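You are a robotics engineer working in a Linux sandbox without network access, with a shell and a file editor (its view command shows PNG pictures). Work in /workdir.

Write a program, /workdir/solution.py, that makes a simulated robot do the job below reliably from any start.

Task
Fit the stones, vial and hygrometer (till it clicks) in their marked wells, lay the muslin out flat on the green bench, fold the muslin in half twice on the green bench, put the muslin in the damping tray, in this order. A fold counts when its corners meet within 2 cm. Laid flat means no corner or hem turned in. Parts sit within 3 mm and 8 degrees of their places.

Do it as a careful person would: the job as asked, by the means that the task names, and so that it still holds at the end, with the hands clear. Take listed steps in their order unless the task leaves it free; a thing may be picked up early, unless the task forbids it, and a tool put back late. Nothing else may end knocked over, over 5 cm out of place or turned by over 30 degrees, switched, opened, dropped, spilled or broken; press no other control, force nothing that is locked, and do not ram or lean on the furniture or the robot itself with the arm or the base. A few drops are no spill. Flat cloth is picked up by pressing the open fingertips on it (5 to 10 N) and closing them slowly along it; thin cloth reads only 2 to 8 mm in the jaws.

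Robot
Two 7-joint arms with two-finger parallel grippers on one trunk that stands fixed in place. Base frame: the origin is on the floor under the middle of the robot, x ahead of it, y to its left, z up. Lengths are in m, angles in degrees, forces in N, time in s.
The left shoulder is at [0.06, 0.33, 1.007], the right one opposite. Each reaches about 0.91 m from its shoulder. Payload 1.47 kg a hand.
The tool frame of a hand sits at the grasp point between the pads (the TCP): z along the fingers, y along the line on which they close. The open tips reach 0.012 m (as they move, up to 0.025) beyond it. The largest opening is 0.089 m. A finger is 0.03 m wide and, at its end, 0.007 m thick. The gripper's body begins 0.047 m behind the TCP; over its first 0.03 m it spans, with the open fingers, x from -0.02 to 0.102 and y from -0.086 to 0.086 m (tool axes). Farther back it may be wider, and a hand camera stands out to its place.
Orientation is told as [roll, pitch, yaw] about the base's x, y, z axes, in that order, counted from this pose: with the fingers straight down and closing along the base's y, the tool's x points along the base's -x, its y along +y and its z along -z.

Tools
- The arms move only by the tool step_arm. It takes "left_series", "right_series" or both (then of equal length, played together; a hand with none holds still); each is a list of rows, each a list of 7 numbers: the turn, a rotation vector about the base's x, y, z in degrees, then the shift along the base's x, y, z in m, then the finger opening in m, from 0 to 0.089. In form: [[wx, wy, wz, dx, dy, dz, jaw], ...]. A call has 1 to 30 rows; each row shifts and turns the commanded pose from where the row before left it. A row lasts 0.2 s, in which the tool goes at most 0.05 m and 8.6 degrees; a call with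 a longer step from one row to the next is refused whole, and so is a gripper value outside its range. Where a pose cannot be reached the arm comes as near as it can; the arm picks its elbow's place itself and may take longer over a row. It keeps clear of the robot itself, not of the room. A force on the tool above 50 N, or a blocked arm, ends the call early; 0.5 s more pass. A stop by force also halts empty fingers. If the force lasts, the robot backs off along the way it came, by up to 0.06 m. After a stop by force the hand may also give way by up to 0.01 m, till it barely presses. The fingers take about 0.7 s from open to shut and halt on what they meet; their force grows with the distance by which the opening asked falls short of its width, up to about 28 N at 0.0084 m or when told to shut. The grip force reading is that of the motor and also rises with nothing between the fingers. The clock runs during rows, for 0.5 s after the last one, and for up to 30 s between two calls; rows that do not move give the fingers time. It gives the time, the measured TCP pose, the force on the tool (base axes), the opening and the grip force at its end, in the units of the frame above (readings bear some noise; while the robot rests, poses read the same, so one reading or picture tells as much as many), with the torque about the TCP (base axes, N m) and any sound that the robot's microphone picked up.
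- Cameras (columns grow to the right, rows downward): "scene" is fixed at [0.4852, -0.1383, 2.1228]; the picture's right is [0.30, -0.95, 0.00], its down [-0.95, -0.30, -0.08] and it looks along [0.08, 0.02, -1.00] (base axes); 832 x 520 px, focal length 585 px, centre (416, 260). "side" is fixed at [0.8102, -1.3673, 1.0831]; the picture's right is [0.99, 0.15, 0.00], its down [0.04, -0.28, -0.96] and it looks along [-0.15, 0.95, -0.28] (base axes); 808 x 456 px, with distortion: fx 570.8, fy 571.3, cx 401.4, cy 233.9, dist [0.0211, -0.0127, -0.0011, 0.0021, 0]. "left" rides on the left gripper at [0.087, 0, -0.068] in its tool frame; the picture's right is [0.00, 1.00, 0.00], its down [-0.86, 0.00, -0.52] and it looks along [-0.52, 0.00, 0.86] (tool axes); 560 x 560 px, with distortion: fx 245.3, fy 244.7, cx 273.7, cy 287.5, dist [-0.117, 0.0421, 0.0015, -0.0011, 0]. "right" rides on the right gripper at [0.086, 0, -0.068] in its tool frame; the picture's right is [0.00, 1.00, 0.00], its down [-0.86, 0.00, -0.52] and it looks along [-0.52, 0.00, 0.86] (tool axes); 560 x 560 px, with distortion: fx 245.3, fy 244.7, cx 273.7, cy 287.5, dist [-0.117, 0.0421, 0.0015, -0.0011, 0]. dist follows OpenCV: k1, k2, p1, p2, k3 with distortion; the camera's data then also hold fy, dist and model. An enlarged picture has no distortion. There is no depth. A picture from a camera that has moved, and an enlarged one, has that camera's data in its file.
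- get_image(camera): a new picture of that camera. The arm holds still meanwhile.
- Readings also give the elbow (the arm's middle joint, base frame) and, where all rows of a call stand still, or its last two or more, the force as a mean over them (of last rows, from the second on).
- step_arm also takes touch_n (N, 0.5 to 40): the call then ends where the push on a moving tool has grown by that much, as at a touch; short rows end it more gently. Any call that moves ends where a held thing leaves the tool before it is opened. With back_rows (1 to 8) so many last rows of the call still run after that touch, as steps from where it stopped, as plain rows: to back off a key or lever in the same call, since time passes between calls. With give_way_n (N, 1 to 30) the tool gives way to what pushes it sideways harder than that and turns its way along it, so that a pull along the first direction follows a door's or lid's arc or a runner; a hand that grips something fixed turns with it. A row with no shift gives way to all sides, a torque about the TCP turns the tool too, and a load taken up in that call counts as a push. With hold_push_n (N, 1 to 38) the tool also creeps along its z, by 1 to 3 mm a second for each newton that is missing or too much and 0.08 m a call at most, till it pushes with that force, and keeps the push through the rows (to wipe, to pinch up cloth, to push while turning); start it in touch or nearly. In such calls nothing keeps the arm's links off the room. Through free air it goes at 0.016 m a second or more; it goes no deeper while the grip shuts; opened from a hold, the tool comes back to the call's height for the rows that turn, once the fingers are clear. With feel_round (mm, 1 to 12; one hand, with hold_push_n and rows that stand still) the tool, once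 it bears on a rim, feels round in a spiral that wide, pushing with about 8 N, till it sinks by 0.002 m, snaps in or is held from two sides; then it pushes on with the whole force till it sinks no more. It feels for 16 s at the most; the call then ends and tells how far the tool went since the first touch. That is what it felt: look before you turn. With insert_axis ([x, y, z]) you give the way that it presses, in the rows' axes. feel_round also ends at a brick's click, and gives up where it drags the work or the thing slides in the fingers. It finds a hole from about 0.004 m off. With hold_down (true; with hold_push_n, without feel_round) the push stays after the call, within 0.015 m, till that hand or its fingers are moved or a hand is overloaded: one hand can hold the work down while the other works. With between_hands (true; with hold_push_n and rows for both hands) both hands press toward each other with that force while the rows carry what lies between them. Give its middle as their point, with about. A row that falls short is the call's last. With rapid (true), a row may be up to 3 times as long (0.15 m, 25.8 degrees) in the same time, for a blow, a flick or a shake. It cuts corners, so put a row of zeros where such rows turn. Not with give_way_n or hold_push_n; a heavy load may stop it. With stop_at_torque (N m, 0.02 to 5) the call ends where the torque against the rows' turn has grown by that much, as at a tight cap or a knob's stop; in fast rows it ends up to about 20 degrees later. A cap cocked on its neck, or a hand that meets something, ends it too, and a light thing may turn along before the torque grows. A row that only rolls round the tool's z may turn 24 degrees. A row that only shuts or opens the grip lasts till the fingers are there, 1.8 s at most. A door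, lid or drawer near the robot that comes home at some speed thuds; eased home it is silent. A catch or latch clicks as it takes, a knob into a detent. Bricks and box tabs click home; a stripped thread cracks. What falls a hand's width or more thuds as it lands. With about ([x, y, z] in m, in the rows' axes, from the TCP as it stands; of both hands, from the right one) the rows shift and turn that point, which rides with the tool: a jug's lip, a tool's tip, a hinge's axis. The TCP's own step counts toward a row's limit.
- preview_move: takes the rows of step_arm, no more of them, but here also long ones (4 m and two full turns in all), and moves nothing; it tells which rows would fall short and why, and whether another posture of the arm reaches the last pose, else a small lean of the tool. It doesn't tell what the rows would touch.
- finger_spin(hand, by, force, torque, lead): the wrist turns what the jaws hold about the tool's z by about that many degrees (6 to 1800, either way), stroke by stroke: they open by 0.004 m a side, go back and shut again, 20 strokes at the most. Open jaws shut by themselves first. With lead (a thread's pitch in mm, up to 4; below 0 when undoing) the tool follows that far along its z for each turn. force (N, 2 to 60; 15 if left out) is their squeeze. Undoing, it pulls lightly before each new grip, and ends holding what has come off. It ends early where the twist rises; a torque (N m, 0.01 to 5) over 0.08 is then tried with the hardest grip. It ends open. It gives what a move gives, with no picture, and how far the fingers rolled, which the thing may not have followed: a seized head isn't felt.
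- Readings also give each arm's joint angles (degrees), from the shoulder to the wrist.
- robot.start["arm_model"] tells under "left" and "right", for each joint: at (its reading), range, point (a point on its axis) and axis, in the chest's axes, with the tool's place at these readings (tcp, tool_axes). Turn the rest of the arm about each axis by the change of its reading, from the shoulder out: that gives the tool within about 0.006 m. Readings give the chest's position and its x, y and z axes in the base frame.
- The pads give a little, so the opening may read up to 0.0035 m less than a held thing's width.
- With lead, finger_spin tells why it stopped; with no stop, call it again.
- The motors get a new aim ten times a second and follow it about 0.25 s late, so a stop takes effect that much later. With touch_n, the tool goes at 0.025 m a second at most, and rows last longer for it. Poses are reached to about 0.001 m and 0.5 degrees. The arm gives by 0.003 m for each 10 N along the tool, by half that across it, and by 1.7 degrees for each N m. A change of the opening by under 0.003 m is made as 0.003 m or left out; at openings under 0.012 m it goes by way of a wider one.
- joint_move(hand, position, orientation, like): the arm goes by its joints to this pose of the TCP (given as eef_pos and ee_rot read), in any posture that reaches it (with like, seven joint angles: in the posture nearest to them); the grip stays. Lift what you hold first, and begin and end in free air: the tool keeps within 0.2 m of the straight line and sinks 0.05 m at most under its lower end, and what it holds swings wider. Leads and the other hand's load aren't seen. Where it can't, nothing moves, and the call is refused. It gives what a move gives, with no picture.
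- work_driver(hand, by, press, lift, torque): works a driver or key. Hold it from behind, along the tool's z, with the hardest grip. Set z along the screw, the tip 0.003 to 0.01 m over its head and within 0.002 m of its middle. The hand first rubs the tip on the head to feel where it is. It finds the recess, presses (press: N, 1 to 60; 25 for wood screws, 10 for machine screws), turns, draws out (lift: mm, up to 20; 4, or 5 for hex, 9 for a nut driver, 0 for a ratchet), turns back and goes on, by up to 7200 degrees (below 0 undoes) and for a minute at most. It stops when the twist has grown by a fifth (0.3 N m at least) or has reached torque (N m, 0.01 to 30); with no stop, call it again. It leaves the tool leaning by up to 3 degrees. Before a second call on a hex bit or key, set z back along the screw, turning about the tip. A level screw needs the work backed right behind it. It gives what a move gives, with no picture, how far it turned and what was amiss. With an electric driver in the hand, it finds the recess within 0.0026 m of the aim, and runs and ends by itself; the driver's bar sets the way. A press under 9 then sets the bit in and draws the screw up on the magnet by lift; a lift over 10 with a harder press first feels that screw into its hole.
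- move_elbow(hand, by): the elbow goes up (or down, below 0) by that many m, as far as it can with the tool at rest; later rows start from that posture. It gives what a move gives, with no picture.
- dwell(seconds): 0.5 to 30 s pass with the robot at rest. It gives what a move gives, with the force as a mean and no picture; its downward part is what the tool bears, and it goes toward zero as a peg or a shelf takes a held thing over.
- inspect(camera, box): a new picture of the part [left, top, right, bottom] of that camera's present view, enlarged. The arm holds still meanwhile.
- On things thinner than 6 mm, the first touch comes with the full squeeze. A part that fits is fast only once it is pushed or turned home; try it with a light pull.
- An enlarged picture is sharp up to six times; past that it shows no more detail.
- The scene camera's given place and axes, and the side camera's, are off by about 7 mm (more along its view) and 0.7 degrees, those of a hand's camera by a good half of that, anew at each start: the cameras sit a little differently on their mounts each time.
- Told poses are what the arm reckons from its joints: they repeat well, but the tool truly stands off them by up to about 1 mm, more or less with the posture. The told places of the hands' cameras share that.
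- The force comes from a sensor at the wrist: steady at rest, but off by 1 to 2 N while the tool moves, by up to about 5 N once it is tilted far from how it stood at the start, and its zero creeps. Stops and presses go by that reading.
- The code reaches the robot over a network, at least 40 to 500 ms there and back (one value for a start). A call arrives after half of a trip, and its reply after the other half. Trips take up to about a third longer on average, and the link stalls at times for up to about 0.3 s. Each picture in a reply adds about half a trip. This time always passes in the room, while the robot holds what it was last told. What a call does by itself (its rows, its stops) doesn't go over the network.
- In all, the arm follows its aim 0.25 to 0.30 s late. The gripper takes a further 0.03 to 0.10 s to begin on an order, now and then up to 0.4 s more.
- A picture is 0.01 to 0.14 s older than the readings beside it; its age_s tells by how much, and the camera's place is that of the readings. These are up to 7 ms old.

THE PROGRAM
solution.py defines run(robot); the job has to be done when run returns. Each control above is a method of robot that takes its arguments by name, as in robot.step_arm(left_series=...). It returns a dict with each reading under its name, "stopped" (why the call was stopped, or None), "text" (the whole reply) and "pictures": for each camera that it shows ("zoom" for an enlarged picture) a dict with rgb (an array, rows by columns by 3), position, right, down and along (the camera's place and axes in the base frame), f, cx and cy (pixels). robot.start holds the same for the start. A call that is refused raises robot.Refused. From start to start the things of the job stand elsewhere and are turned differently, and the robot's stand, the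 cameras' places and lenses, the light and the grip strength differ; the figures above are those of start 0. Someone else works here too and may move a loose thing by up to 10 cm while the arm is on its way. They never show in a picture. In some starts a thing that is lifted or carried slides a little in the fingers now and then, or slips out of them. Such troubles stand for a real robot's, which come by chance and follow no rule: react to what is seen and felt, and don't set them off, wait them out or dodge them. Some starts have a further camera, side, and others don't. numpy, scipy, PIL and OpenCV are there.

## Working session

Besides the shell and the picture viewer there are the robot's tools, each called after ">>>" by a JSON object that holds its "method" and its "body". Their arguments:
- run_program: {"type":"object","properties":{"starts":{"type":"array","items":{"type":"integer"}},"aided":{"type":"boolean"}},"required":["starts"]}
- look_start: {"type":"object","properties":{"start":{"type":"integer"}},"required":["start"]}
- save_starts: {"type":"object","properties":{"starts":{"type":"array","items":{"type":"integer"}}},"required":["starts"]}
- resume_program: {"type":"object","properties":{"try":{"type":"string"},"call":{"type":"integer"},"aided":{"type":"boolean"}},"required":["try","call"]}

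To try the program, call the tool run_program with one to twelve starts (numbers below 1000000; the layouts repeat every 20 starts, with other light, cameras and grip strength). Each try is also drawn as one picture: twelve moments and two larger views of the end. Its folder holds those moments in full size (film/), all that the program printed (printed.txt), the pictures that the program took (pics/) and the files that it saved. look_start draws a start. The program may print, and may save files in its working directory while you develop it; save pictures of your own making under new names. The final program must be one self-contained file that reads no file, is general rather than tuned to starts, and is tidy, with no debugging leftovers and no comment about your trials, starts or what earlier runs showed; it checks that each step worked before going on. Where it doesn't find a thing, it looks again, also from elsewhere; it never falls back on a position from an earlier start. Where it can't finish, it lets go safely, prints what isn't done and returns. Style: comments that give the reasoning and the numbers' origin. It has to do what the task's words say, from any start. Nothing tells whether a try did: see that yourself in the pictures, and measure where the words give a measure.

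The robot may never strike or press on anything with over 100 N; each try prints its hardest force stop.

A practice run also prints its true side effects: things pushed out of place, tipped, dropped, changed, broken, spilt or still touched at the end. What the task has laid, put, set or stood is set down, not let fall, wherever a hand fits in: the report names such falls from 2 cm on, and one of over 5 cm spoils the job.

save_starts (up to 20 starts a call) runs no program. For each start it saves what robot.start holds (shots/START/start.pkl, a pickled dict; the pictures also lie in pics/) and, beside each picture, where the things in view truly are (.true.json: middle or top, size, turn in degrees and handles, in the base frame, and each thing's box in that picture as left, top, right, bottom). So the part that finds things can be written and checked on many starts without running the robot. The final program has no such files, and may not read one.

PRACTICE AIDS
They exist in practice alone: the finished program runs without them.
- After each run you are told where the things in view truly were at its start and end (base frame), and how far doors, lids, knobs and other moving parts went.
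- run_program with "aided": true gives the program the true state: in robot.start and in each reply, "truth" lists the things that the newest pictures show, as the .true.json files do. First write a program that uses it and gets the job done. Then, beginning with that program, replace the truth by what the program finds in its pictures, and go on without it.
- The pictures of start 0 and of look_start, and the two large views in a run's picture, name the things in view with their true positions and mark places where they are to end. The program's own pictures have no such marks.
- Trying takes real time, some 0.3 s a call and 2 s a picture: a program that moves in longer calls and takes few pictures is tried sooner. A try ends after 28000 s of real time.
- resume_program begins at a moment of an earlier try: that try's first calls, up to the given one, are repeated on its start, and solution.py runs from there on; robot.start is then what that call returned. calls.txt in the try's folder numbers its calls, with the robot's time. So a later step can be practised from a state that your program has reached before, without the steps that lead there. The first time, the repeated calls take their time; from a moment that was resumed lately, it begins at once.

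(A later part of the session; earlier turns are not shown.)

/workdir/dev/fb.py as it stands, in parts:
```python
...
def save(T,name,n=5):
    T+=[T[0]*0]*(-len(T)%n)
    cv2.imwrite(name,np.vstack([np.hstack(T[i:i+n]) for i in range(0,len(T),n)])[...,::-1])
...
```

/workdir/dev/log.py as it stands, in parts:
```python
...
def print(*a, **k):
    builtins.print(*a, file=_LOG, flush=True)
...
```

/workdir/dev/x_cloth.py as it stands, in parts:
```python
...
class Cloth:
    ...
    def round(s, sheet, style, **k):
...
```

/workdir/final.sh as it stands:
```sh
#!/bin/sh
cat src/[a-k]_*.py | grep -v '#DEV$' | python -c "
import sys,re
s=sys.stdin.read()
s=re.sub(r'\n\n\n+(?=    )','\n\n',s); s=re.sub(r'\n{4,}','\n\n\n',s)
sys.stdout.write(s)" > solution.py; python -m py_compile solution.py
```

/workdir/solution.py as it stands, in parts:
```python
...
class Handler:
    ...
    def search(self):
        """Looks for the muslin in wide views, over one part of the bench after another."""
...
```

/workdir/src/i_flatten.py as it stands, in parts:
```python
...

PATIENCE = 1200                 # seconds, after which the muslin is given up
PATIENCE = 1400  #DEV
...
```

>>> {"method": "run_program", "body": {"starts": [412,413,414,415,416,417,418,419,420,421,422,423], "aided": false}}

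```text
start 412: the program ran to its end; ended at 662 s after 392 calls; force stops 0; side effects: none; picture: runs/059_start412/film.png
truly, at the start (base frame, m): damping tray middle [0.431, -0.475, 0.745], turned -1.0 degrees; clay stone middle [0.374, -0.583, 0.749], turned 179.0 degrees; clay stone middle [0.375, -0.515, 0.749], turned 179.0 degrees; clay stone middle [0.377, -0.447, 0.749], turned 179.0 degrees; water vial middle [0.486, -0.476, 0.774], turned 179.0 degrees; hygrometer middle [0.484, -0.576, 0.748], turned -1.0 degrees; muslin middle [0.507, 0.242, 0.751], its own corners [[0.534, 0.263, 0.731], [0.602, 0.261, 0.751], [0.459, 0.203, 0.755], [0.366, 0.22, 0.732]], 18% lying open; green bench top [0.58, -0.18, 0.73], turned -90.0 degrees; damper top [0.43, -0.518, 0.737], turned -1.0 degrees
truly, at the end (base frame, m): damping tray middle [0.431, -0.475, 0.745], turned -1.0 degrees; clay stone middle [0.426, -0.344, 0.749], turned 179.0 degrees; clay stone middle [0.382, -0.342, 0.749], turned 179.0 degrees; clay stone middle [0.338, -0.341, 0.749], turned 179.0 degrees; water vial middle [0.469, -0.345, 0.774], turned 179.0 degrees; hygrometer middle [0.523, -0.346, 0.748], turned -2.0 degrees; muslin middle [0.433, -0.523, 0.74], its own corners [[0.531, -0.456, 0.738], [0.522, -0.452, 0.74], [0.52, -0.448, 0.738], [0.531, -0.458, 0.738]], 26% lying open; green bench top [0.58, -0.18, 0.73], turned -90.0 degrees; damper top [0.43, -0.518, 0.737], turned -1.0 degrees
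  210 s: the parts sit in their wells
  516 s: the muslin lies flat (334 x 350 mm)
  622 s: it is folded twice (170 x 183 mm)
  661 s: it lies in the tray

start 413: the program ran to its end; ended at 1213 s after 629 calls; force stops 0; side effects: none; picture: runs/059_start413/film.png
truly, at the start (base frame, m): damping tray middle [0.435, -0.273, 0.745], turned -164.0 degrees; clay stone middle [0.457, -0.152, 0.749], turned 16.0 degrees; clay stone middle [0.476, -0.217, 0.749], turned 16.0 degrees; clay stone middle [0.495, -0.283, 0.749], turned 16.0 degrees; water vial middle [0.382, -0.289, 0.774], turned 16.0 degrees; hygrometer middle [0.354, -0.193, 0.748], turned -164.0 degrees; muslin middle [0.633, 0.373, 0.752], its own corners [[0.651, 0.393, 0.731], [0.721, 0.415, 0.756], [0.578, 0.352, 0.787], [0.493, 0.357, 0.731]], 16% lying open; green bench top [0.63, -0.13, 0.73], turned -90.0 degrees; damper top [0.423, -0.232, 0.737], turned -164.0 degrees
truly, at the end (base frame, m): damping tray middle [0.435, -0.273, 0.745], turned -164.0 degrees; clay stone middle [0.479, -0.397, 0.749], turned 16.0 degrees; clay stone middle [0.521, -0.385, 0.749], turned 16.0 degrees; clay stone middle [0.564, -0.372, 0.749], turned 16.0 degrees; water vial middle [0.439, -0.408, 0.774], turned 16.0 degrees; hygrometer middle [0.387, -0.424, 0.748], turned -164.0 degrees; muslin middle [0.416, 0.161, 0.734], its own corners [[0.529, -0.028, 0.735], [0.377, 0.031, 0.736], [0.401, 0.322, 0.732], [0.567, 0.316, 0.743]], 64% lying open; green bench top [0.63, -0.13, 0.73], turned -90.0 degrees; damper top [0.423, -0.232, 0.737], turned -164.0 degrees
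  205 s: the parts sit in their wells
  543 s: the muslin lies flat (334 x 352 mm)
  633 s: a fold is not true, so the muslin is laid out again
  927 s: the muslin lies flat (332 x 354 mm)
 1076 s: a fold is not true, so the muslin is laid out again
Stopped: the muslin would not lie flat. Not done: lay the muslin out flat; fold it twice; put it in the tray.

start 414: the program ran to its end; ended at 1082 s after 481 calls; force stops 0; side effects: none; picture: runs/059_start414/film.png
truly, at the start (base frame, m): damping tray middle [0.369, -0.479, 0.745], turned -168.0 degrees; clay stone middle [0.399, -0.36, 0.749], turned 12.0 degrees; clay stone middle [0.414, -0.426, 0.749], turned 12.0 degrees; clay stone middle [0.428, -0.493, 0.749], turned 12.0 degrees; water vial middle [0.315, -0.491, 0.774], turned 12.0 degrees; hygrometer middle [0.294, -0.393, 0.748], turned -168.0 degrees; muslin middle [0.623, 0.28, 0.749], its own corners [[0.653, 0.292, 0.731], [0.725, 0.308, 0.743], [0.57, 0.295, 0.754], [0.515, 0.329, 0.731]], 20% lying open; green bench top [0.58, -0.23, 0.73], turned -90.0 degrees; damper top [0.36, -0.437, 0.737], turned -168.0 degrees; filter flannel middle [0.675, -0.703, 0.75], its own corners [[0.663, -0.708, 0.731], [0.598, -0.79, 0.74], [0.628, -0.791, 0.771], [0.798, -0.641, 0.731]], 26% lying open
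truly, at the end (base frame, m): damping tray middle [0.369, -0.479, 0.745], turned -167.0 degrees; clay stone middle [0.405, -0.605, 0.749], turned 13.0 degrees; clay stone middle [0.448, -0.596, 0.749], turned 13.0 degrees; clay stone middle [0.491, -0.586, 0.749], turned 13.0 degrees; water vial middle [0.363, -0.615, 0.774], turned 13.0 degrees; hygrometer middle [0.312, -0.626, 0.748], turned -167.0 degrees; muslin middle [0.345, -0.421, 0.74], its own corners [[0.383, -0.312, 0.747], [0.386, -0.313, 0.748], [0.387, -0.311, 0.742], [0.381, -0.313, 0.741]], 26% lying open; green bench top [0.58, -0.23, 0.73], turned -90.0 degrees; damper top [0.36, -0.437, 0.737], turned -167.0 degrees
  287 s: the parts sit in their wells
  928 s: the muslin lies flat (333 x 348 mm)
 1029 s: it is folded twice (171 x 182 mm)
 1079 s: it lies in the tray

start 415: the program ran to its end; ended at 1209 s after 632 calls; force stops 0; side effects: none; picture: runs/059_start415/film.png
truly, at the start (base frame, m): damping tray middle [0.499, -0.283, 0.745], turned 99.0 degrees; clay stone middle [0.616, -0.32, 0.749], turned -81.0 degrees; clay stone middle [0.549, -0.331, 0.749], turned -81.0 degrees; clay stone middle [0.482, -0.342, 0.749], turned -81.0 degrees; water vial middle [0.49, -0.229, 0.774], turned -81.0 degrees; hygrometer middle [0.589, -0.213, 0.748], turned 99.0 degrees; muslin middle [0.613, 0.293, 0.752], its own corners [[0.632, 0.317, 0.731], [0.703, 0.342, 0.756], [0.551, 0.276, 0.775], [0.476, 0.233, 0.731]], 18% lying open; green bench top [0.63, -0.13, 0.73], turned -90.0 degrees; damper top [0.541, -0.276, 0.737], turned 99.0 degrees
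truly, at the end (base frame, m): damping tray middle [0.499, -0.283, 0.745], turned 99.0 degrees; clay stone middle [0.371, -0.311, 0.749], turned -81.0 degrees; clay stone middle [0.378, -0.356, 0.749], turned -81.0 degrees; clay stone middle [0.386, -0.399, 0.749], turned -80.0 degrees; water vial middle [0.364, -0.269, 0.774], turned -81.0 degrees; hygrometer middle [0.356, -0.217, 0.748], turned 99.0 degrees; muslin middle [0.716, 0.058, 0.739], its own corners [[0.582, -0.122, 0.731], [0.701, 0.006, 0.741], [0.758, 0.263, 0.734], [0.698, 0.035, 0.731]], 29% lying open; green bench top [0.63, -0.13, 0.73], turned -90.0 degrees; damper top [0.541, -0.276, 0.737], turned 99.0 degrees; cork tip stand middle [0.785, 0.125, 0.568], turned 90.0 degrees
  237 s: the parts sit in their wells
  405 s: the muslin lies flat (332 x 351 mm)
  579 s: a fold is not true, so the muslin is laid out again
Stopped: the muslin would not lie flat. Not done: lay the muslin out flat; fold it twice; put it in the tray.

start 416: the program ran to its end; ended at 972 s after 443 calls; force stops 0; side effects: none; picture: runs/059_start416/film.png
truly, at the start (base frame, m): damping tray middle [0.413, -0.336, 0.745], turned 161.0 degrees; clay stone middle [0.501, -0.25, 0.749], turned -19.0 degrees; clay stone middle [0.479, -0.315, 0.749], turned -19.0 degrees; clay stone middle [0.456, -0.379, 0.749], turned -19.0 degrees; water vial middle [0.361, -0.318, 0.774], turned -19.0 degrees; hygrometer middle [0.394, -0.224, 0.748], turned 161.0 degrees; muslin middle [0.638, 0.257, 0.752], its own corners [[0.615, 0.309, 0.733], [0.7, 0.322, 0.753], [0.578, 0.211, 0.758], [0.513, 0.207, 0.731]], 18% lying open; green bench top [0.58, -0.18, 0.73], turned -90.0 degrees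; damper top [0.427, -0.295, 0.737], turned 161.0 degrees; cake board middle [0.51, 0.095, 0.55], turned 90.0 degrees
truly, at the end (base frame, m): damping tray middle [0.413, -0.336, 0.745], turned 161.0 degrees; clay stone middle [0.378, -0.462, 0.749], turned -19.0 degrees; clay stone middle [0.419, -0.478, 0.749], turned -19.0 degrees; clay stone middle [0.461, -0.492, 0.749], turned -19.0 degrees; water vial middle [0.336, -0.448, 0.774], turned -19.0 degrees; hygrometer middle [0.287, -0.431, 0.748], turned 161.0 degrees; muslin middle [0.399, -0.302, 0.742], its own corners [[0.333, -0.215, 0.761], [0.333, -0.225, 0.761], [0.324, -0.231, 0.768], [0.329, -0.221, 0.764]], 25% lying open; green bench top [0.58, -0.18, 0.73], turned -90.0 degrees; damper top [0.427, -0.295, 0.737], turned 161.0 degrees
  255 s: the parts sit in their wells
  798 s: the muslin lies flat (331 x 353 mm)
  928 s: it is folded twice (172 x 182 mm)
  970 s: it lies in the tray

start 417: the program ran to its end; ended at 1224 s after 660 calls; force stops 3, the hardest at 50 N; side effects: none; picture: runs/059_start417/film.png
truly, at the start (base frame, m): damping tray middle [0.5, -0.389, 0.745], turned -82.0 degrees; clay stone middle [0.383, -0.349, 0.749], turned 98.0 degrees; clay stone middle [0.451, -0.34, 0.749], turned 98.0 degrees; clay stone middle [0.518, -0.331, 0.749], turned 98.0 degrees; water vial middle [0.507, -0.443, 0.774], turned 98.0 degrees; hygrometer middle [0.408, -0.457, 0.748], turned -82.0 degrees; muslin middle [0.63, 0.257, 0.749], its own corners [[0.654, 0.265, 0.731], [0.725, 0.252, 0.753], [0.591, 0.29, 0.742], [0.504, 0.283, 0.731]], 20% lying open; green bench top [0.68, -0.23, 0.73], turned -90.0 degrees; damper top [0.457, -0.395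, 0.737], turned -82.0 degrees
truly, at the end (base frame, m): damping tray middle [0.5, -0.389, 0.745], turned -82.0 degrees; clay stone middle [0.629, -0.364, 0.749], turned 98.0 degrees; clay stone middle [0.623, -0.319, 0.749], turned 98.0 degrees; clay stone middle [0.617, -0.277, 0.749], turned 98.0 degrees; water vial middle [0.635, -0.405, 0.774], turned 98.0 degrees; hygrometer middle [0.642, -0.458, 0.748], turned -82.0 degrees; muslin middle [0.71, 0.047, 0.736], its own corners [[0.704, 0.277, 0.737], [0.598, 0.029, 0.733], [0.741, -0.177, 0.75], [0.582, 0.078, 0.735]], 38% lying open; green bench top [0.68, -0.23, 0.73], turned -90.0 degrees; damper top [0.457, -0.395, 0.737], turned -82.0 degrees; cork tip stand middle [0.835, 0.025, 0.568], turned 90.0 degrees; cake board middle [0.61, 0.045, 0.55], turned 90.0 degrees
  209 s: the parts sit in their wells
Stopped: the muslin would not lie flat. Not done: lay the muslin out flat; fold it twice; put it in the tray.

start 418: the program ran to its end; ended at 1232 s after 573 calls; force stops 0; side effects: none; picture: runs/059_start418/film.png
truly, at the start (base frame, m): damping tray middle [0.449, -0.397, 0.745], turned 159.0 degrees; clay stone middle [0.54, -0.314, 0.749], turned -21.0 degrees; clay stone middle [0.515, -0.378, 0.749], turned -21.0 degrees; clay stone middle [0.491, -0.441, 0.749], turned -21.0 degrees; water vial middle [0.398, -0.378, 0.774], turned -21.0 degrees; hygrometer middle [0.433, -0.284, 0.748], turned 159.0 degrees; muslin middle [0.539, 0.19, 0.753], its own corners [[0.557, 0.221, 0.733], [0.634, 0.226, 0.763], [0.509, 0.154, 0.758], [0.401, 0.141, 0.731]], 17% lying open; green bench top [0.58, -0.23, 0.73], turned -90.0 degrees; damper top [0.464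, -0.357, 0.737], turned 159.0 degrees
truly, at the end (base frame, m): damping tray middle [0.449, -0.397, 0.745], turned 159.0 degrees; clay stone middle [0.41, -0.523, 0.749], turned -21.0 degrees; clay stone middle [0.451, -0.539, 0.749], turned -21.0 degrees; clay stone middle [0.492, -0.555, 0.749], turned -21.0 degrees; water vial middle [0.369, -0.508, 0.774], turned -21.0 degrees; hygrometer middle [0.32, -0.488, 0.748], turned 159.0 degrees; muslin middle [0.709, 0.149, 0.742], its own corners [[0.794, 0.019, 0.743], [0.72, 0.151, 0.734], [0.55, 0.251, 0.767], [0.771, 0.221, 0.731]], 29% lying open; green bench top [0.58, -0.23, 0.73], turned -90.0 degrees; damper top [0.464, -0.357, 0.737], turned 159.0 degrees
  244 s: the parts sit in their wells
  720 s: the muslin lies flat (333 x 354 mm)
  828 s: it is folded twice (171 x 182 mm)
  870 s: a fold is not true, so the muslin is laid out again
Stopped: the muslin would not lie flat. Not done: lay the muslin out flat; fold it twice; put it in the tray.

start 419: the program ran to its end; ended at 1217 s after 634 calls; force stops 0; side effects: none; picture: runs/059_start419/film.png
truly, at the start (base frame, m): damping tray middle [0.474, -0.303, 0.745], turned -84.0 degrees; clay stone middle [0.359, -0.26, 0.749], turned 96.0 degrees; clay stone middle [0.426, -0.253, 0.749], turned 96.0 degrees; clay stone middle [0.494, -0.246, 0.749], turned 96.0 degrees; water vial middle [0.48, -0.358, 0.774], turned 96.0 degrees; hygrometer middle [0.38, -0.369, 0.748], turned -84.0 degrees; muslin middle [0.538, 0.326, 0.75], its own corners [[0.548, 0.359, 0.734], [0.629, 0.355, 0.752], [0.511, 0.272, 0.741], [0.413, 0.349, 0.731]], 16% lying open; green bench top [0.63, -0.13, 0.73], turned -90.0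 degrees; damper top [0.431, -0.308, 0.737], turned -84.0 degrees
truly, at the end (base frame, m): damping tray middle [0.474, -0.303, 0.745], turned -84.0 degrees; clay stone middle [0.603, -0.282, 0.749], turned 96.0 degrees; clay stone middle [0.599, -0.238, 0.749], turned 96.0 degrees; clay stone middle [0.594, -0.193, 0.749], turned 96.0 degrees; water vial middle [0.608, -0.325, 0.774], turned 96.0 degrees; hygrometer middle [0.613, -0.377, 0.748], turned -84.0 degrees; muslin middle [0.583, 0.231, 0.745], its own corners [[0.667, 0.325, 0.731], [0.641, 0.327, 0.734], [0.616, 0.201, 0.731], [0.617, 0.274, 0.733]], 24% lying open; green bench top [0.63, -0.13, 0.73], turned -90.0 degrees; damper top [0.431, -0.308, 0.737], turned -84.0 degrees; filter flannel middle [0.725, -0.603, 0.75], its own corners [[0.713, -0.608, 0.731], [0.648, -0.69, 0.74], [0.678, -0.691, 0.771], [0.847, -0.541, 0.731]], 26% lying open
  224 s: the parts sit in their wells
 1085 s: the muslin lies flat (333 x 351 mm)
 1192 s: a fold is not true, so the muslin is laid out again
Stopped: the muslin would not lie flat. Not done: lay the muslin out flat; fold it twice; put it in the tray.

start 420: the program ran to its end; ended at 861 s after 493 calls; force stops 0; side effects: none; picture: runs/059_start420/film.png
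truly, at the start (base frame, m): damping tray middle [0.473, -0.455, 0.745], turned -3.0 degrees; clay stone middle [0.413, -0.562, 0.749], turned 177.0 degrees; clay stone middle [0.416, -0.494, 0.749], turned 177.0 degrees; clay stone middle [0.419, -0.426, 0.749], turned 177.0 degrees; water vial middle [0.528, -0.458, 0.774], turned 177.0 degrees; hygrometer middle [0.523, -0.558, 0.748], turned -3.0 degrees; muslin middle [0.637, 0.291, 0.752], its own corners [[0.654, 0.315, 0.734], [0.727, 0.339, 0.746], [0.582, 0.263, 0.768], [0.489, 0.279, 0.734]], 21% lying open; green bench top [0.68, -0.18, 0.73], turned -90.0 degrees; damper top [0.471, -0.498, 0.737], turned -3.0 degrees
truly, at the end (base frame, m): damping tray middle [0.473, -0.455, 0.745], turned -3.0 degrees; clay stone middle [0.471, -0.324, 0.749], turned 177.0 degrees; clay stone middle [0.427, -0.322, 0.749], turned -175.0 degrees; clay stone middle [0.383, -0.319, 0.749], turned 177.0 degrees; water vial middle [0.514, -0.326, 0.774], turned 177.0 degrees; hygrometer middle [0.567, -0.328, 0.748], turned -3.0 degrees; muslin middle [0.47, -0.499, 0.74], its own corners [[0.559, -0.42, 0.741], [0.55, -0.424, 0.75], [0.558, -0.423, 0.738], [0.559, -0.425, 0.739]], 26% lying open; green bench top [0.68, -0.18, 0.73], turned -90.0 degrees; damper top [0.471, -0.498, 0.737], turned -3.0 degrees
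  223 s: the parts sit in their wells
  727 s: the muslin lies flat (335 x 353 mm)
  819 s: it is folded twice (173 x 182 mm)
  860 s: it lies in the tray

start 421: the program ran to its end; ended at 1029 s after 578 calls; force stops 0; side effects: none; picture: runs/059_start421/film.png
truly, at the start (base frame, m): damping tray middle [0.417, -0.452, 0.745], turned -1.0 degrees; clay stone middle [0.361, -0.561, 0.749], turned 179.0 degrees; clay stone middle [0.362, -0.493, 0.749], turned 179.0 degrees; clay stone middle [0.363, -0.425, 0.749], turned 179.0 degrees; water vial middle [0.472, -0.453, 0.774], turned 179.0 degrees; hygrometer middle [0.471, -0.553, 0.748], turned -1.0 degrees; muslin middle [0.603, 0.324, 0.752], its own corners [[0.617, 0.384, 0.731], [0.698, 0.328, 0.743], [0.575, 0.279, 0.753], [0.521, 0.374, 0.731]], 16% lying open; green bench top [0.58, -0.18, 0.73], turned -90.0 degrees; damper top [0.417, -0.495, 0.737], turned -1.0 degrees; filter flannel middle [0.675, -0.653, 0.75], its own corners [[0.663, -0.658, 0.731], [0.598, -0.74, 0.74], [0.628, -0.741, 0.771], [0.798, -0.591, 0.731]], 26% lying open
truly, at the end (base frame, m): damping tray middle [0.417, -0.452, 0.745], turned -1.0 degrees; clay stone middle [0.411, -0.321, 0.749], turned 179.0 degrees; clay stone middle [0.367, -0.321, 0.749], turned 179.0 degrees; clay stone middle [0.323, -0.32, 0.749], turned 179.0 degrees; water vial middle [0.454, -0.321, 0.774], turned 179.0 degrees; hygrometer middle [0.507, -0.322, 0.748], turned -6.0 degrees; muslin middle [0.412, -0.483, 0.74], its own corners [[0.483, -0.392, 0.747], [0.485, -0.392, 0.746], [0.487, -0.392, 0.738], [0.483, -0.392, 0.738]], 26% lying open; green bench top [0.58, -0.18, 0.73], turned -90.0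 degrees; damper top [0.417, -0.495, 0.737], turned -1.0 degrees
  200 s: the parts sit in their wells
  906 s: the muslin lies flat (331 x 350 mm)
  987 s: it is folded twice (170 x 180 mm)
 1028 s: it lies in the tray

start 422: the program ran to its end; ended at 1286 s after 584 calls; force stops 0; side effects: none; picture: runs/059_start422/film.png
truly, at the start (base frame, m): damping tray middle [0.374, -0.443, 0.745], turned -172.0 degrees; clay stone middle [0.414, -0.326, 0.749], turned 8.0 degrees; clay stone middle [0.423, -0.394, 0.749], turned 8.0 degrees; clay stone middle [0.432, -0.461, 0.749], turned 8.0 degrees; water vial middle [0.32, -0.45, 0.774], turned 8.0 degrees; hygrometer middle [0.306, -0.351, 0.748], turned -172.0 degrees; muslin middle [0.534, 0.27, 0.747], its own corners [[0.589, 0.259, 0.731], [0.632, 0.229, 0.74], [0.479, 0.326, 0.746], [0.42, 0.321, 0.731]], 23% lying open; green bench top [0.58, -0.18, 0.73], turned -90.0 degrees; damper top [0.368, -0.4, 0.737], turned -172.0 degrees
truly, at the end (base frame, m): damping tray middle [0.374, -0.443, 0.745], turned -172.0 degrees; clay stone middle [0.399, -0.571, 0.749], turned 14.0 degrees; clay stone middle [0.443, -0.566, 0.749], turned 8.0 degrees; clay stone middle [0.486, -0.56, 0.749], turned 8.0 degrees; water vial middle [0.357, -0.577, 0.774], turned 17.0 degrees; hygrometer middle [0.304, -0.584, 0.748], turned -172.0 degrees; muslin middle [0.356, -0.387, 0.74], its own corners [[0.4, -0.278, 0.741], [0.408, -0.282, 0.74], [0.405, -0.283, 0.739], [0.399, -0.281, 0.738]], 26% lying open; green bench top [0.58, -0.18, 0.73], turned -90.0 degrees; damper top [0.368, -0.4, 0.737], turned -172.0 degrees
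  238 s: the parts sit in their wells
  491 s: the muslin lies flat (330 x 351 mm)
  620 s: a fold is not true, so the muslin is laid out again
 1143 s: the muslin lies flat (331 x 351 mm)
 1238 s: it is folded twice (172 x 182 mm)
 1284 s: it lies in the tray

start 423: the program ran to its end; ended at 1241 s after 698 calls; force stops 0; side effects: none; picture: runs/059_start423/film.png
truly, at the start (base frame, m): damping tray middle [0.384, -0.423, 0.745], turned -22.0 degrees; clay stone middle [0.292, -0.505, 0.749], turned 158.0 degrees; clay stone middle [0.317, -0.442, 0.749], turned 158.0 degrees; clay stone middle [0.342, -0.379, 0.749], turned 158.0 degrees; water vial middle [0.435, -0.443, 0.774], turned 158.0 degrees; hygrometer middle [0.398, -0.536, 0.748], turned -22.0 degrees; muslin middle [0.52, 0.327, 0.753], its own corners [[0.535, 0.359, 0.737], [0.61, 0.338, 0.753], [0.448, 0.284, 0.757], [0.379, 0.327, 0.733]], 15% lying open; green bench top [0.58, -0.18, 0.73], turned -90.0 degrees; damper top [0.368, -0.463, 0.737], turned -22.0 degrees; filter flannel middle [0.675, -0.653, 0.75], its own corners [[0.663, -0.658, 0.731], [0.598, -0.74, 0.74], [0.628, -0.741, 0.771], [0.798, -0.591, 0.731]], 26% lying open
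truly, at the end (base frame, m): damping tray middle [0.384, -0.423, 0.745], turned -22.0 degrees; clay stone middle [0.424, -0.298, 0.749], turned 158.0 degrees; clay stone middle [0.384, -0.282, 0.749], turned 158.0 degrees; clay stone middle [0.343, -0.266, 0.749], turned 158.0 degrees; water vial middle [0.464, -0.314, 0.774], turned 158.0 degrees; hygrometer middle [0.514, -0.334, 0.748], turned -22.0 degrees; muslin middle [0.333, -0.072, 0.731], its own corners [[0.169, 0.08, 0.699], [0.173, -0.233, 0.741], [0.517, -0.225, 0.731], [0.487, 0.099, 0.737]], 95% lying open; green bench top [0.58, -0.18, 0.73], turned -90.0 degrees; damper top [0.368, -0.463, 0.737], turned -22.0 degrees
  255 s: the parts sit in their wells
  877 s: the muslin lies flat (335 x 352 mm)
  964 s: it is folded twice (172 x 181 mm)
 1002 s: a fold is not true, so the muslin is laid out again
Stopped: the muslin would not lie flat. Not done: lay the muslin out flat; fold it twice; put it in the tray.
```

```bash
cd /workdir; cp solution.py final_C.py; sed -i 's/^PATIENCE = 1200  /PATIENCE = 6000  /' src/i_flatten.py; ./final.sh; python -m py_compile solution.py; diff final_C.py solution.py; grep -c DEV solution.py; python - <<'E'
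import glob
from PIL import Image, ImageDraw
W=Image.new('RGB',(4*480,2*360))
for i,s in enumerate((412,414,416,420,421,422,418,423)):
    fs=sorted(glob.glob(f'runs/059_start{s}/pics/*.png'))
    if s in (418,423):
        import re
        t={418:870,423:1002}[s]
        calls=[l for l in open(f'runs/059_start{s}/calls.txt')]
        k=[l for l in calls if ('get_image' in l or 'inspect' in l)]
        tt=[float(re.search(r'(\d+\.\d+) ?s',l).group(1)) if re.search(r'(\d+\.\d+) ?s',l) else 0 for l in k]
        n=max(j for j,x in enumerate(tt) if x<=t+0.6)
        print(s,k[n][:100],len(k),len(fs))
        f=fs[len(fs)-(len(k)-n)]
    else: f=fs[-1]
    im=Image.open(f).convert('RGB'); im.thumbnail((480,360)); ImageDraw.Draw(im).text((4,4),f'{s} {f[-16:]}',fill='red'); W.paste(im,(i%4*480,i//4*360))
W.save('v/endC.png')
E
```

```text
1215c1215
< PATIENCE = 1200                 # seconds, after which the muslin is given up
---
> PATIENCE = 6000                 # seconds, after which the muslin is given up
0
418 426 870.0 s inspect
 132 136
423 577 1002.2 s inspect
 150 154
```

View /workdir/v/endC.png

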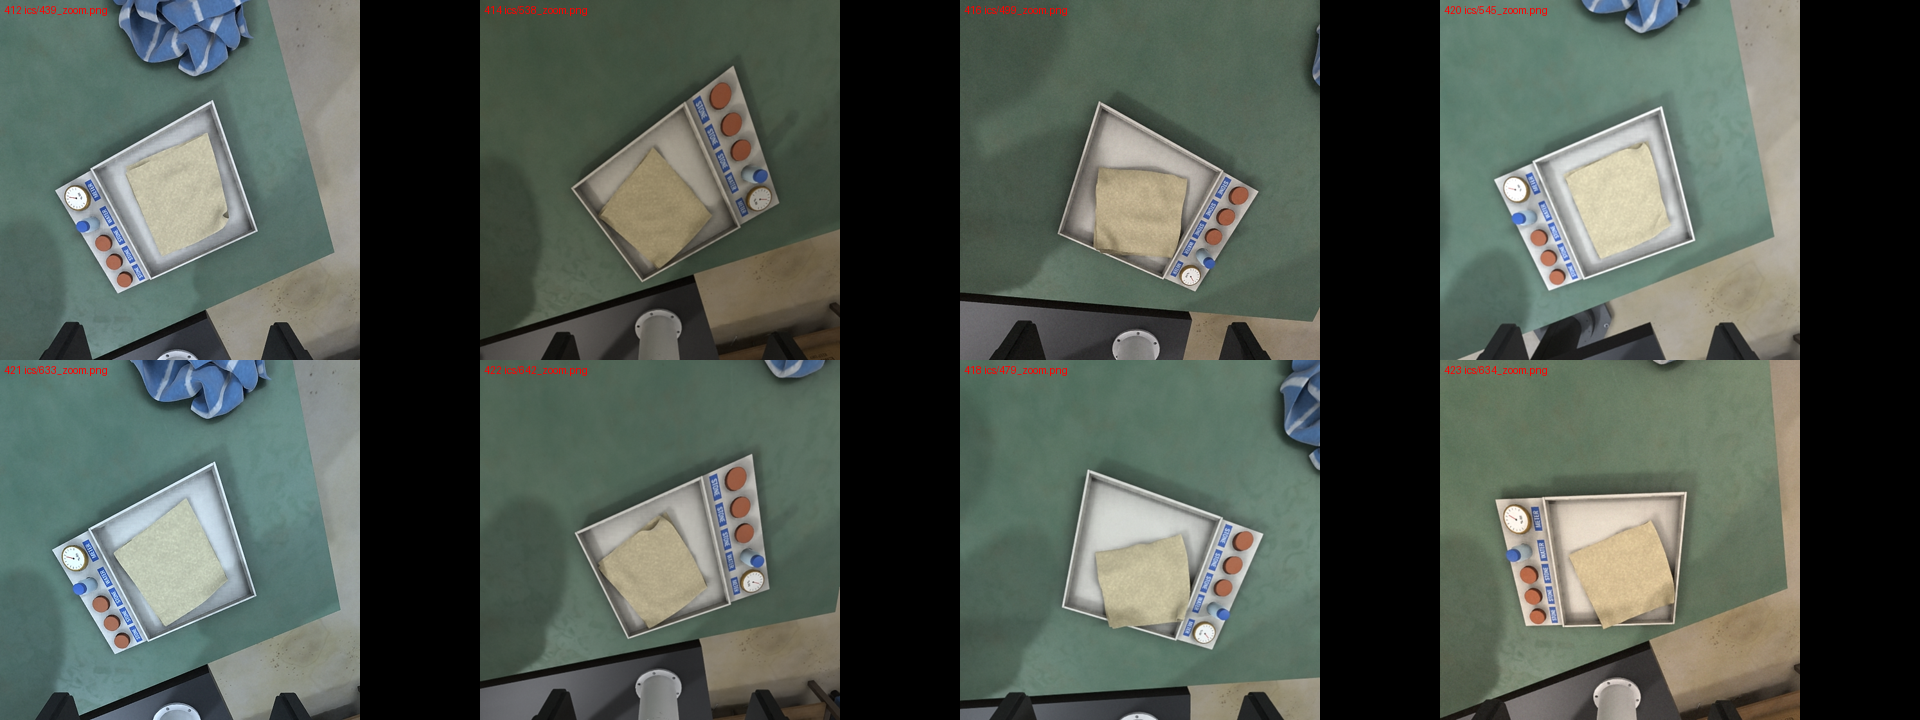

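View /workdir/runs/059_start416/film.png

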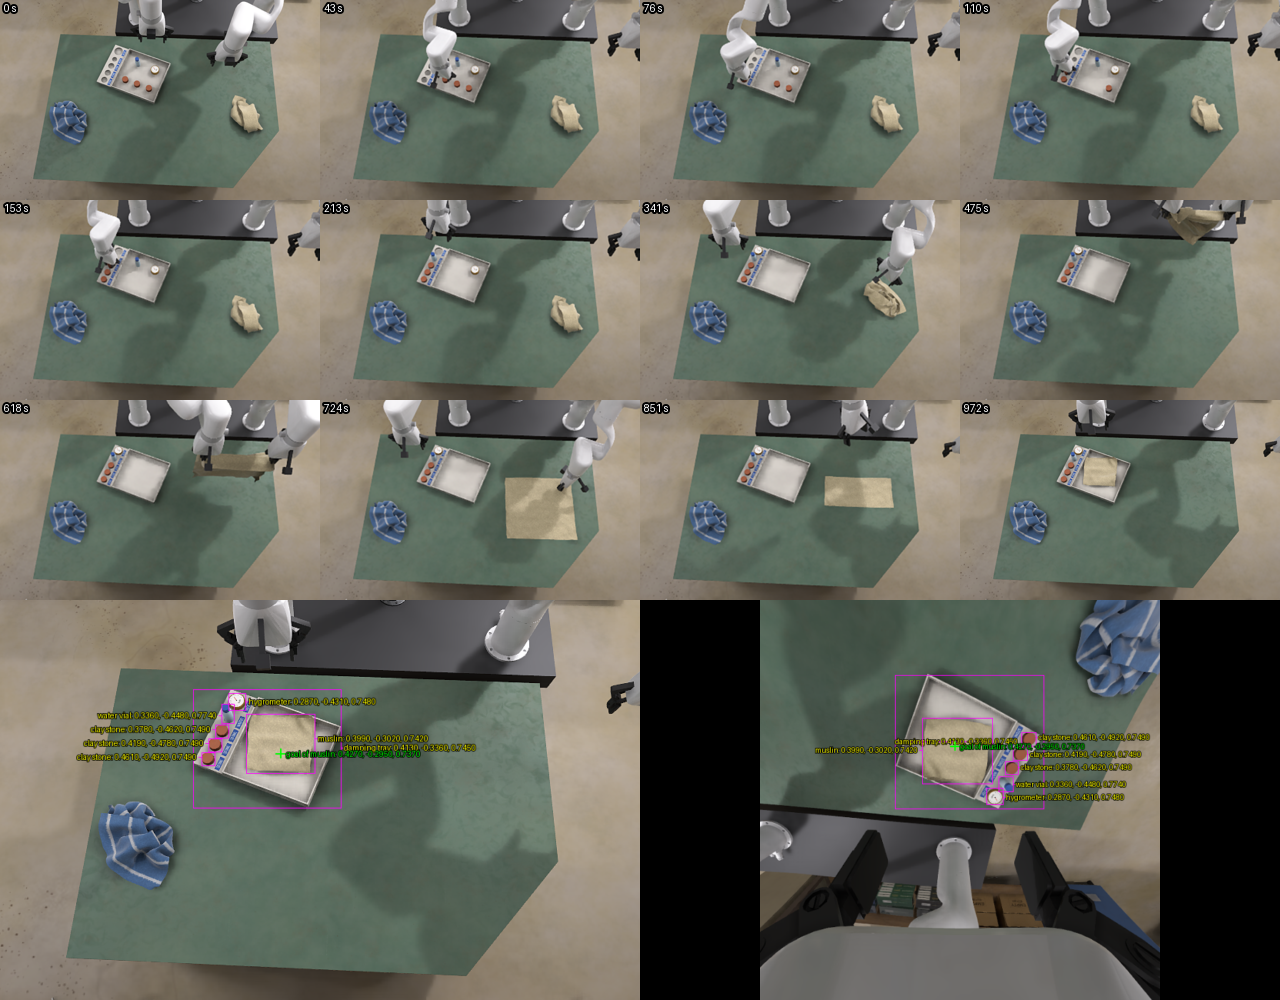

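```bash
cd /workdir; cat dev/fb7.py; sed -n 196,215p src/j_fold.py; python - <<'E'
import numpy as np, itertools
D={412:((0.431,-0.475,-1),[(0.338,-0.341),(0.382,-0.342),(0.426,-0.344),(0.469,-0.345),(0.523,-0.346)],[[0.531,-0.456,0.738],[0.522,-0.452,0.74],[0.52,-0.448,0.738],[0.531,-0.458,0.738]]),
414:((0.369,-0.479,-167.4),[(0.491,-0.586),(0.448,-0.596),(0.405,-0.605),(0.363,-0.615),(0.312,-0.626)],[[0.383,-0.312,0.747],[0.386,-0.313,0.748],[0.387,-0.311,0.742],[0.381,-0.313,0.741]]),
416:((0.413,-0.336,161),[(0.461,-0.492),(0.419,-0.478),(0.378,-0.462),(0.336,-0.448),(0.287,-0.431)],[[0.333,-0.215,0.761],[0.333,-0.225,0.761],[0.324,-0.231,0.768],[0.329,-0.221,0.764]]),
420:((0.473,-0.455,-3),[(0.383,-0.319),(0.427,-0.322),(0.471,-0.324),(0.514,-0.326),(0.567,-0.328)],[[0.559,-0.42,0.741],[0.55,-0.424,0.75],[0.558,-0.423,0.738],[0.559,-0.425,0.739]]),
421:((0.417,-0.452,-1),[(0.323,-0.32),(0.367,-0.321),(0.411,-0.321),(0.454,-0.321),(0.507,-0.322)],[[0.483,-0.392,0.747],[0.485,-0.392,0.746],[0.487,-0.392,0.738],[0.483,-0.392,0.738]]),
422:((0.374,-0.443,-172),[(0.486,-0.56),(0.443,-0.566),(0.399,-0.571),(0.357,-0.577),(0.304,-0.584)],[[0.4,-0.278,0.741],[0.408,-0.282,0.74],[0.405,-0.283,0.739],[0.399,-0.281,0.738]])}
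for s,((x,y,a),P,C) in D.items():
    a=np.radians(a);F=np.array([[np.cos(a),np.sin(a)],[-np.sin(a),np.cos(a)]]);C=np.array(C)
    W=np.c_[(-0.096,-0.052,-0.008,0.035,0.088),[0.131]*5]
    print(s,'parts',np.linalg.norm((np.array(P)-[x,y])@F.T-W,axis=1).max().round(4),'spread',max(np.linalg.norm(p-q) for p,q in itertools.combinations(C,2)).round(4),'corners uv',((C[:,:2]-[x,y])@F.T).round(3).tolist())
E
grep -n -i "stop" runs/059_start417/calls.txt | head -5
```

```text
exec(open('dev/fb.py').read().split("if __name__")[0].replace('final_B.py','solution.py'))
import types
# verdicts of the new tests on the pictures of the last batch
for run in sorted(glob.glob('runs/057*')):
    L=[l for l in looks(run) if l[3]['position'][2]>1.18 and abs(l[3]['f']-360)<30]; E=events(run); out=[]
    for (t0,a),(t1,b) in zip(E,E[1:]):
        if 'flat' not in a: continue
        S=[sheet_of(view(*l[2:])) for l in L if t0+5<l[0]<t1+1]
        F=Folder(types.SimpleNamespace(arms=None,place=None)); it=iter(S); seen=[]
        def fold(*a,**k):
            s=next(it,None); seen.append(s); return s if s is None or len(seen)==1 or s.open<.37 else None
        F.fold=fold; r=F.fold_twice(None)
        out.append('strip-rej' if len(seen)==1 else 'strip-ok' if seen[1] is None else 'miss(%.0f,%.0f)'%((S[0].size-S[1].size).max()*1e3,(S[1].size-S[0].size).max()*1e3) if seen[1].open>.37 else 'PACKET' if r else 'packet-rej')
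    print(run[-3:],out)
# tray test
for s,t,tr,tail in (('400',1767,(.473,-.455,-3),42),('403',1644,(.383,-.423,-22),23),('403',2239,(.383,-.423,-22),23),('407',677,(.39,-.42,163),28),('407',2995,(.39,-.42,163),28),('408',1675,(.374,-.465,19),64),('409',2730,(.467,-.307,57),102),('411',1003,(.342,-.477,-172),53)):
    l=min(looks('runs/057_start'+s),key=lambda l:abs(l[0]-t)); v=view(*l[2:]); tray=Tray(*tr); c=tray.xy(BAY_MIDDLE)
    plan=Map(c,0.13,0.001); w,y,_=plan.tints(v,CLOTH_Z+0.01,1.2,shade=99); y0=y[110:150,110:150].mean()
    m=(y>y0-0.07)&plan.region(tray.xy(BAY_MIDDLE+0.108*SQUARE)); m=cv2.morphologyEx(m.astype(np.uint8),cv2.MORPH_OPEN,np.ones((5,5),np.uint8))
    p=Sheet(plan.outlines(m)[0]); F=Folder(types.SimpleNamespace(arms=None,place=types.SimpleNamespace(tray=tray))); F.tail=toward(tail)
    print(s,t,F.lies_in_bay(p),'open %.3f'%p.open,((np.sort(cv2.minAreaRect(p.outline.astype(np.float32))[1])-SIDES/2)*1e3).round(),np.ptp(p.outline@F.tail).round(3))
            return False
        pinch.floor, self.tail = BAY_Z, backs[-1]
        handler.let_go(smooth=True)
        note('tray')  #DEV
        self.place.see_tray()
        handler.expected = self.place.tray.xy(BAY_MIDDLE)
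        return self.lies_in_bay(handler.look())
412 parts 0.0018 spread 0.0149 corners uv [[0.1, 0.021], [0.091, 0.025], [0.089, 0.029], [0.1, 0.019]]
414 parts 0.0007 spread 0.0086 corners uv [[-0.05, -0.16], [-0.053, -0.158], [-0.054, -0.16], [-0.048, -0.159]]
416 parts 0.0013 spread 0.0196 corners uv [[0.115, -0.088], [0.112, -0.079], [0.118, -0.07], [0.117, -0.081]]
420 parts 0.0011 spread 0.0145 corners uv [[0.084, 0.039], [0.075, 0.035], [0.083, 0.036], [0.084, 0.034]]
421 parts 0.0009 spread 0.0098 corners uv [[0.065, 0.061], [0.067, 0.061], [0.069, 0.061], [0.065, 0.061]]
422 parts 0.0015 spread 0.0093 corners uv [[-0.049, -0.16], [-0.056, -0.155], [-0.053, -0.154], [-0.047, -0.157]]
```

```bash
cd /workdir; sed -i 's/^PATIENCE = 6000  /PATIENCE = 5400  /' src/i_flatten.py; ./final.sh; python -m py_compile solution.py && python -c "import solution; print(solution.run, solution.PATIENCE)"; diff final_C.py solution.py; grep -n -i "DEV\b\|truth\|open(\|pickle\|trial\|earlier run\|layout" solution.py | head; wc -l solution.py
```

```text
<function run at 0x7fbd6906f240> 5400
1215c1215
< PATIENCE = 1200                 # seconds, after which the muslin is given up
---
> PATIENCE = 5400                 # seconds, after which the muslin is given up
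1761 solution.py
```

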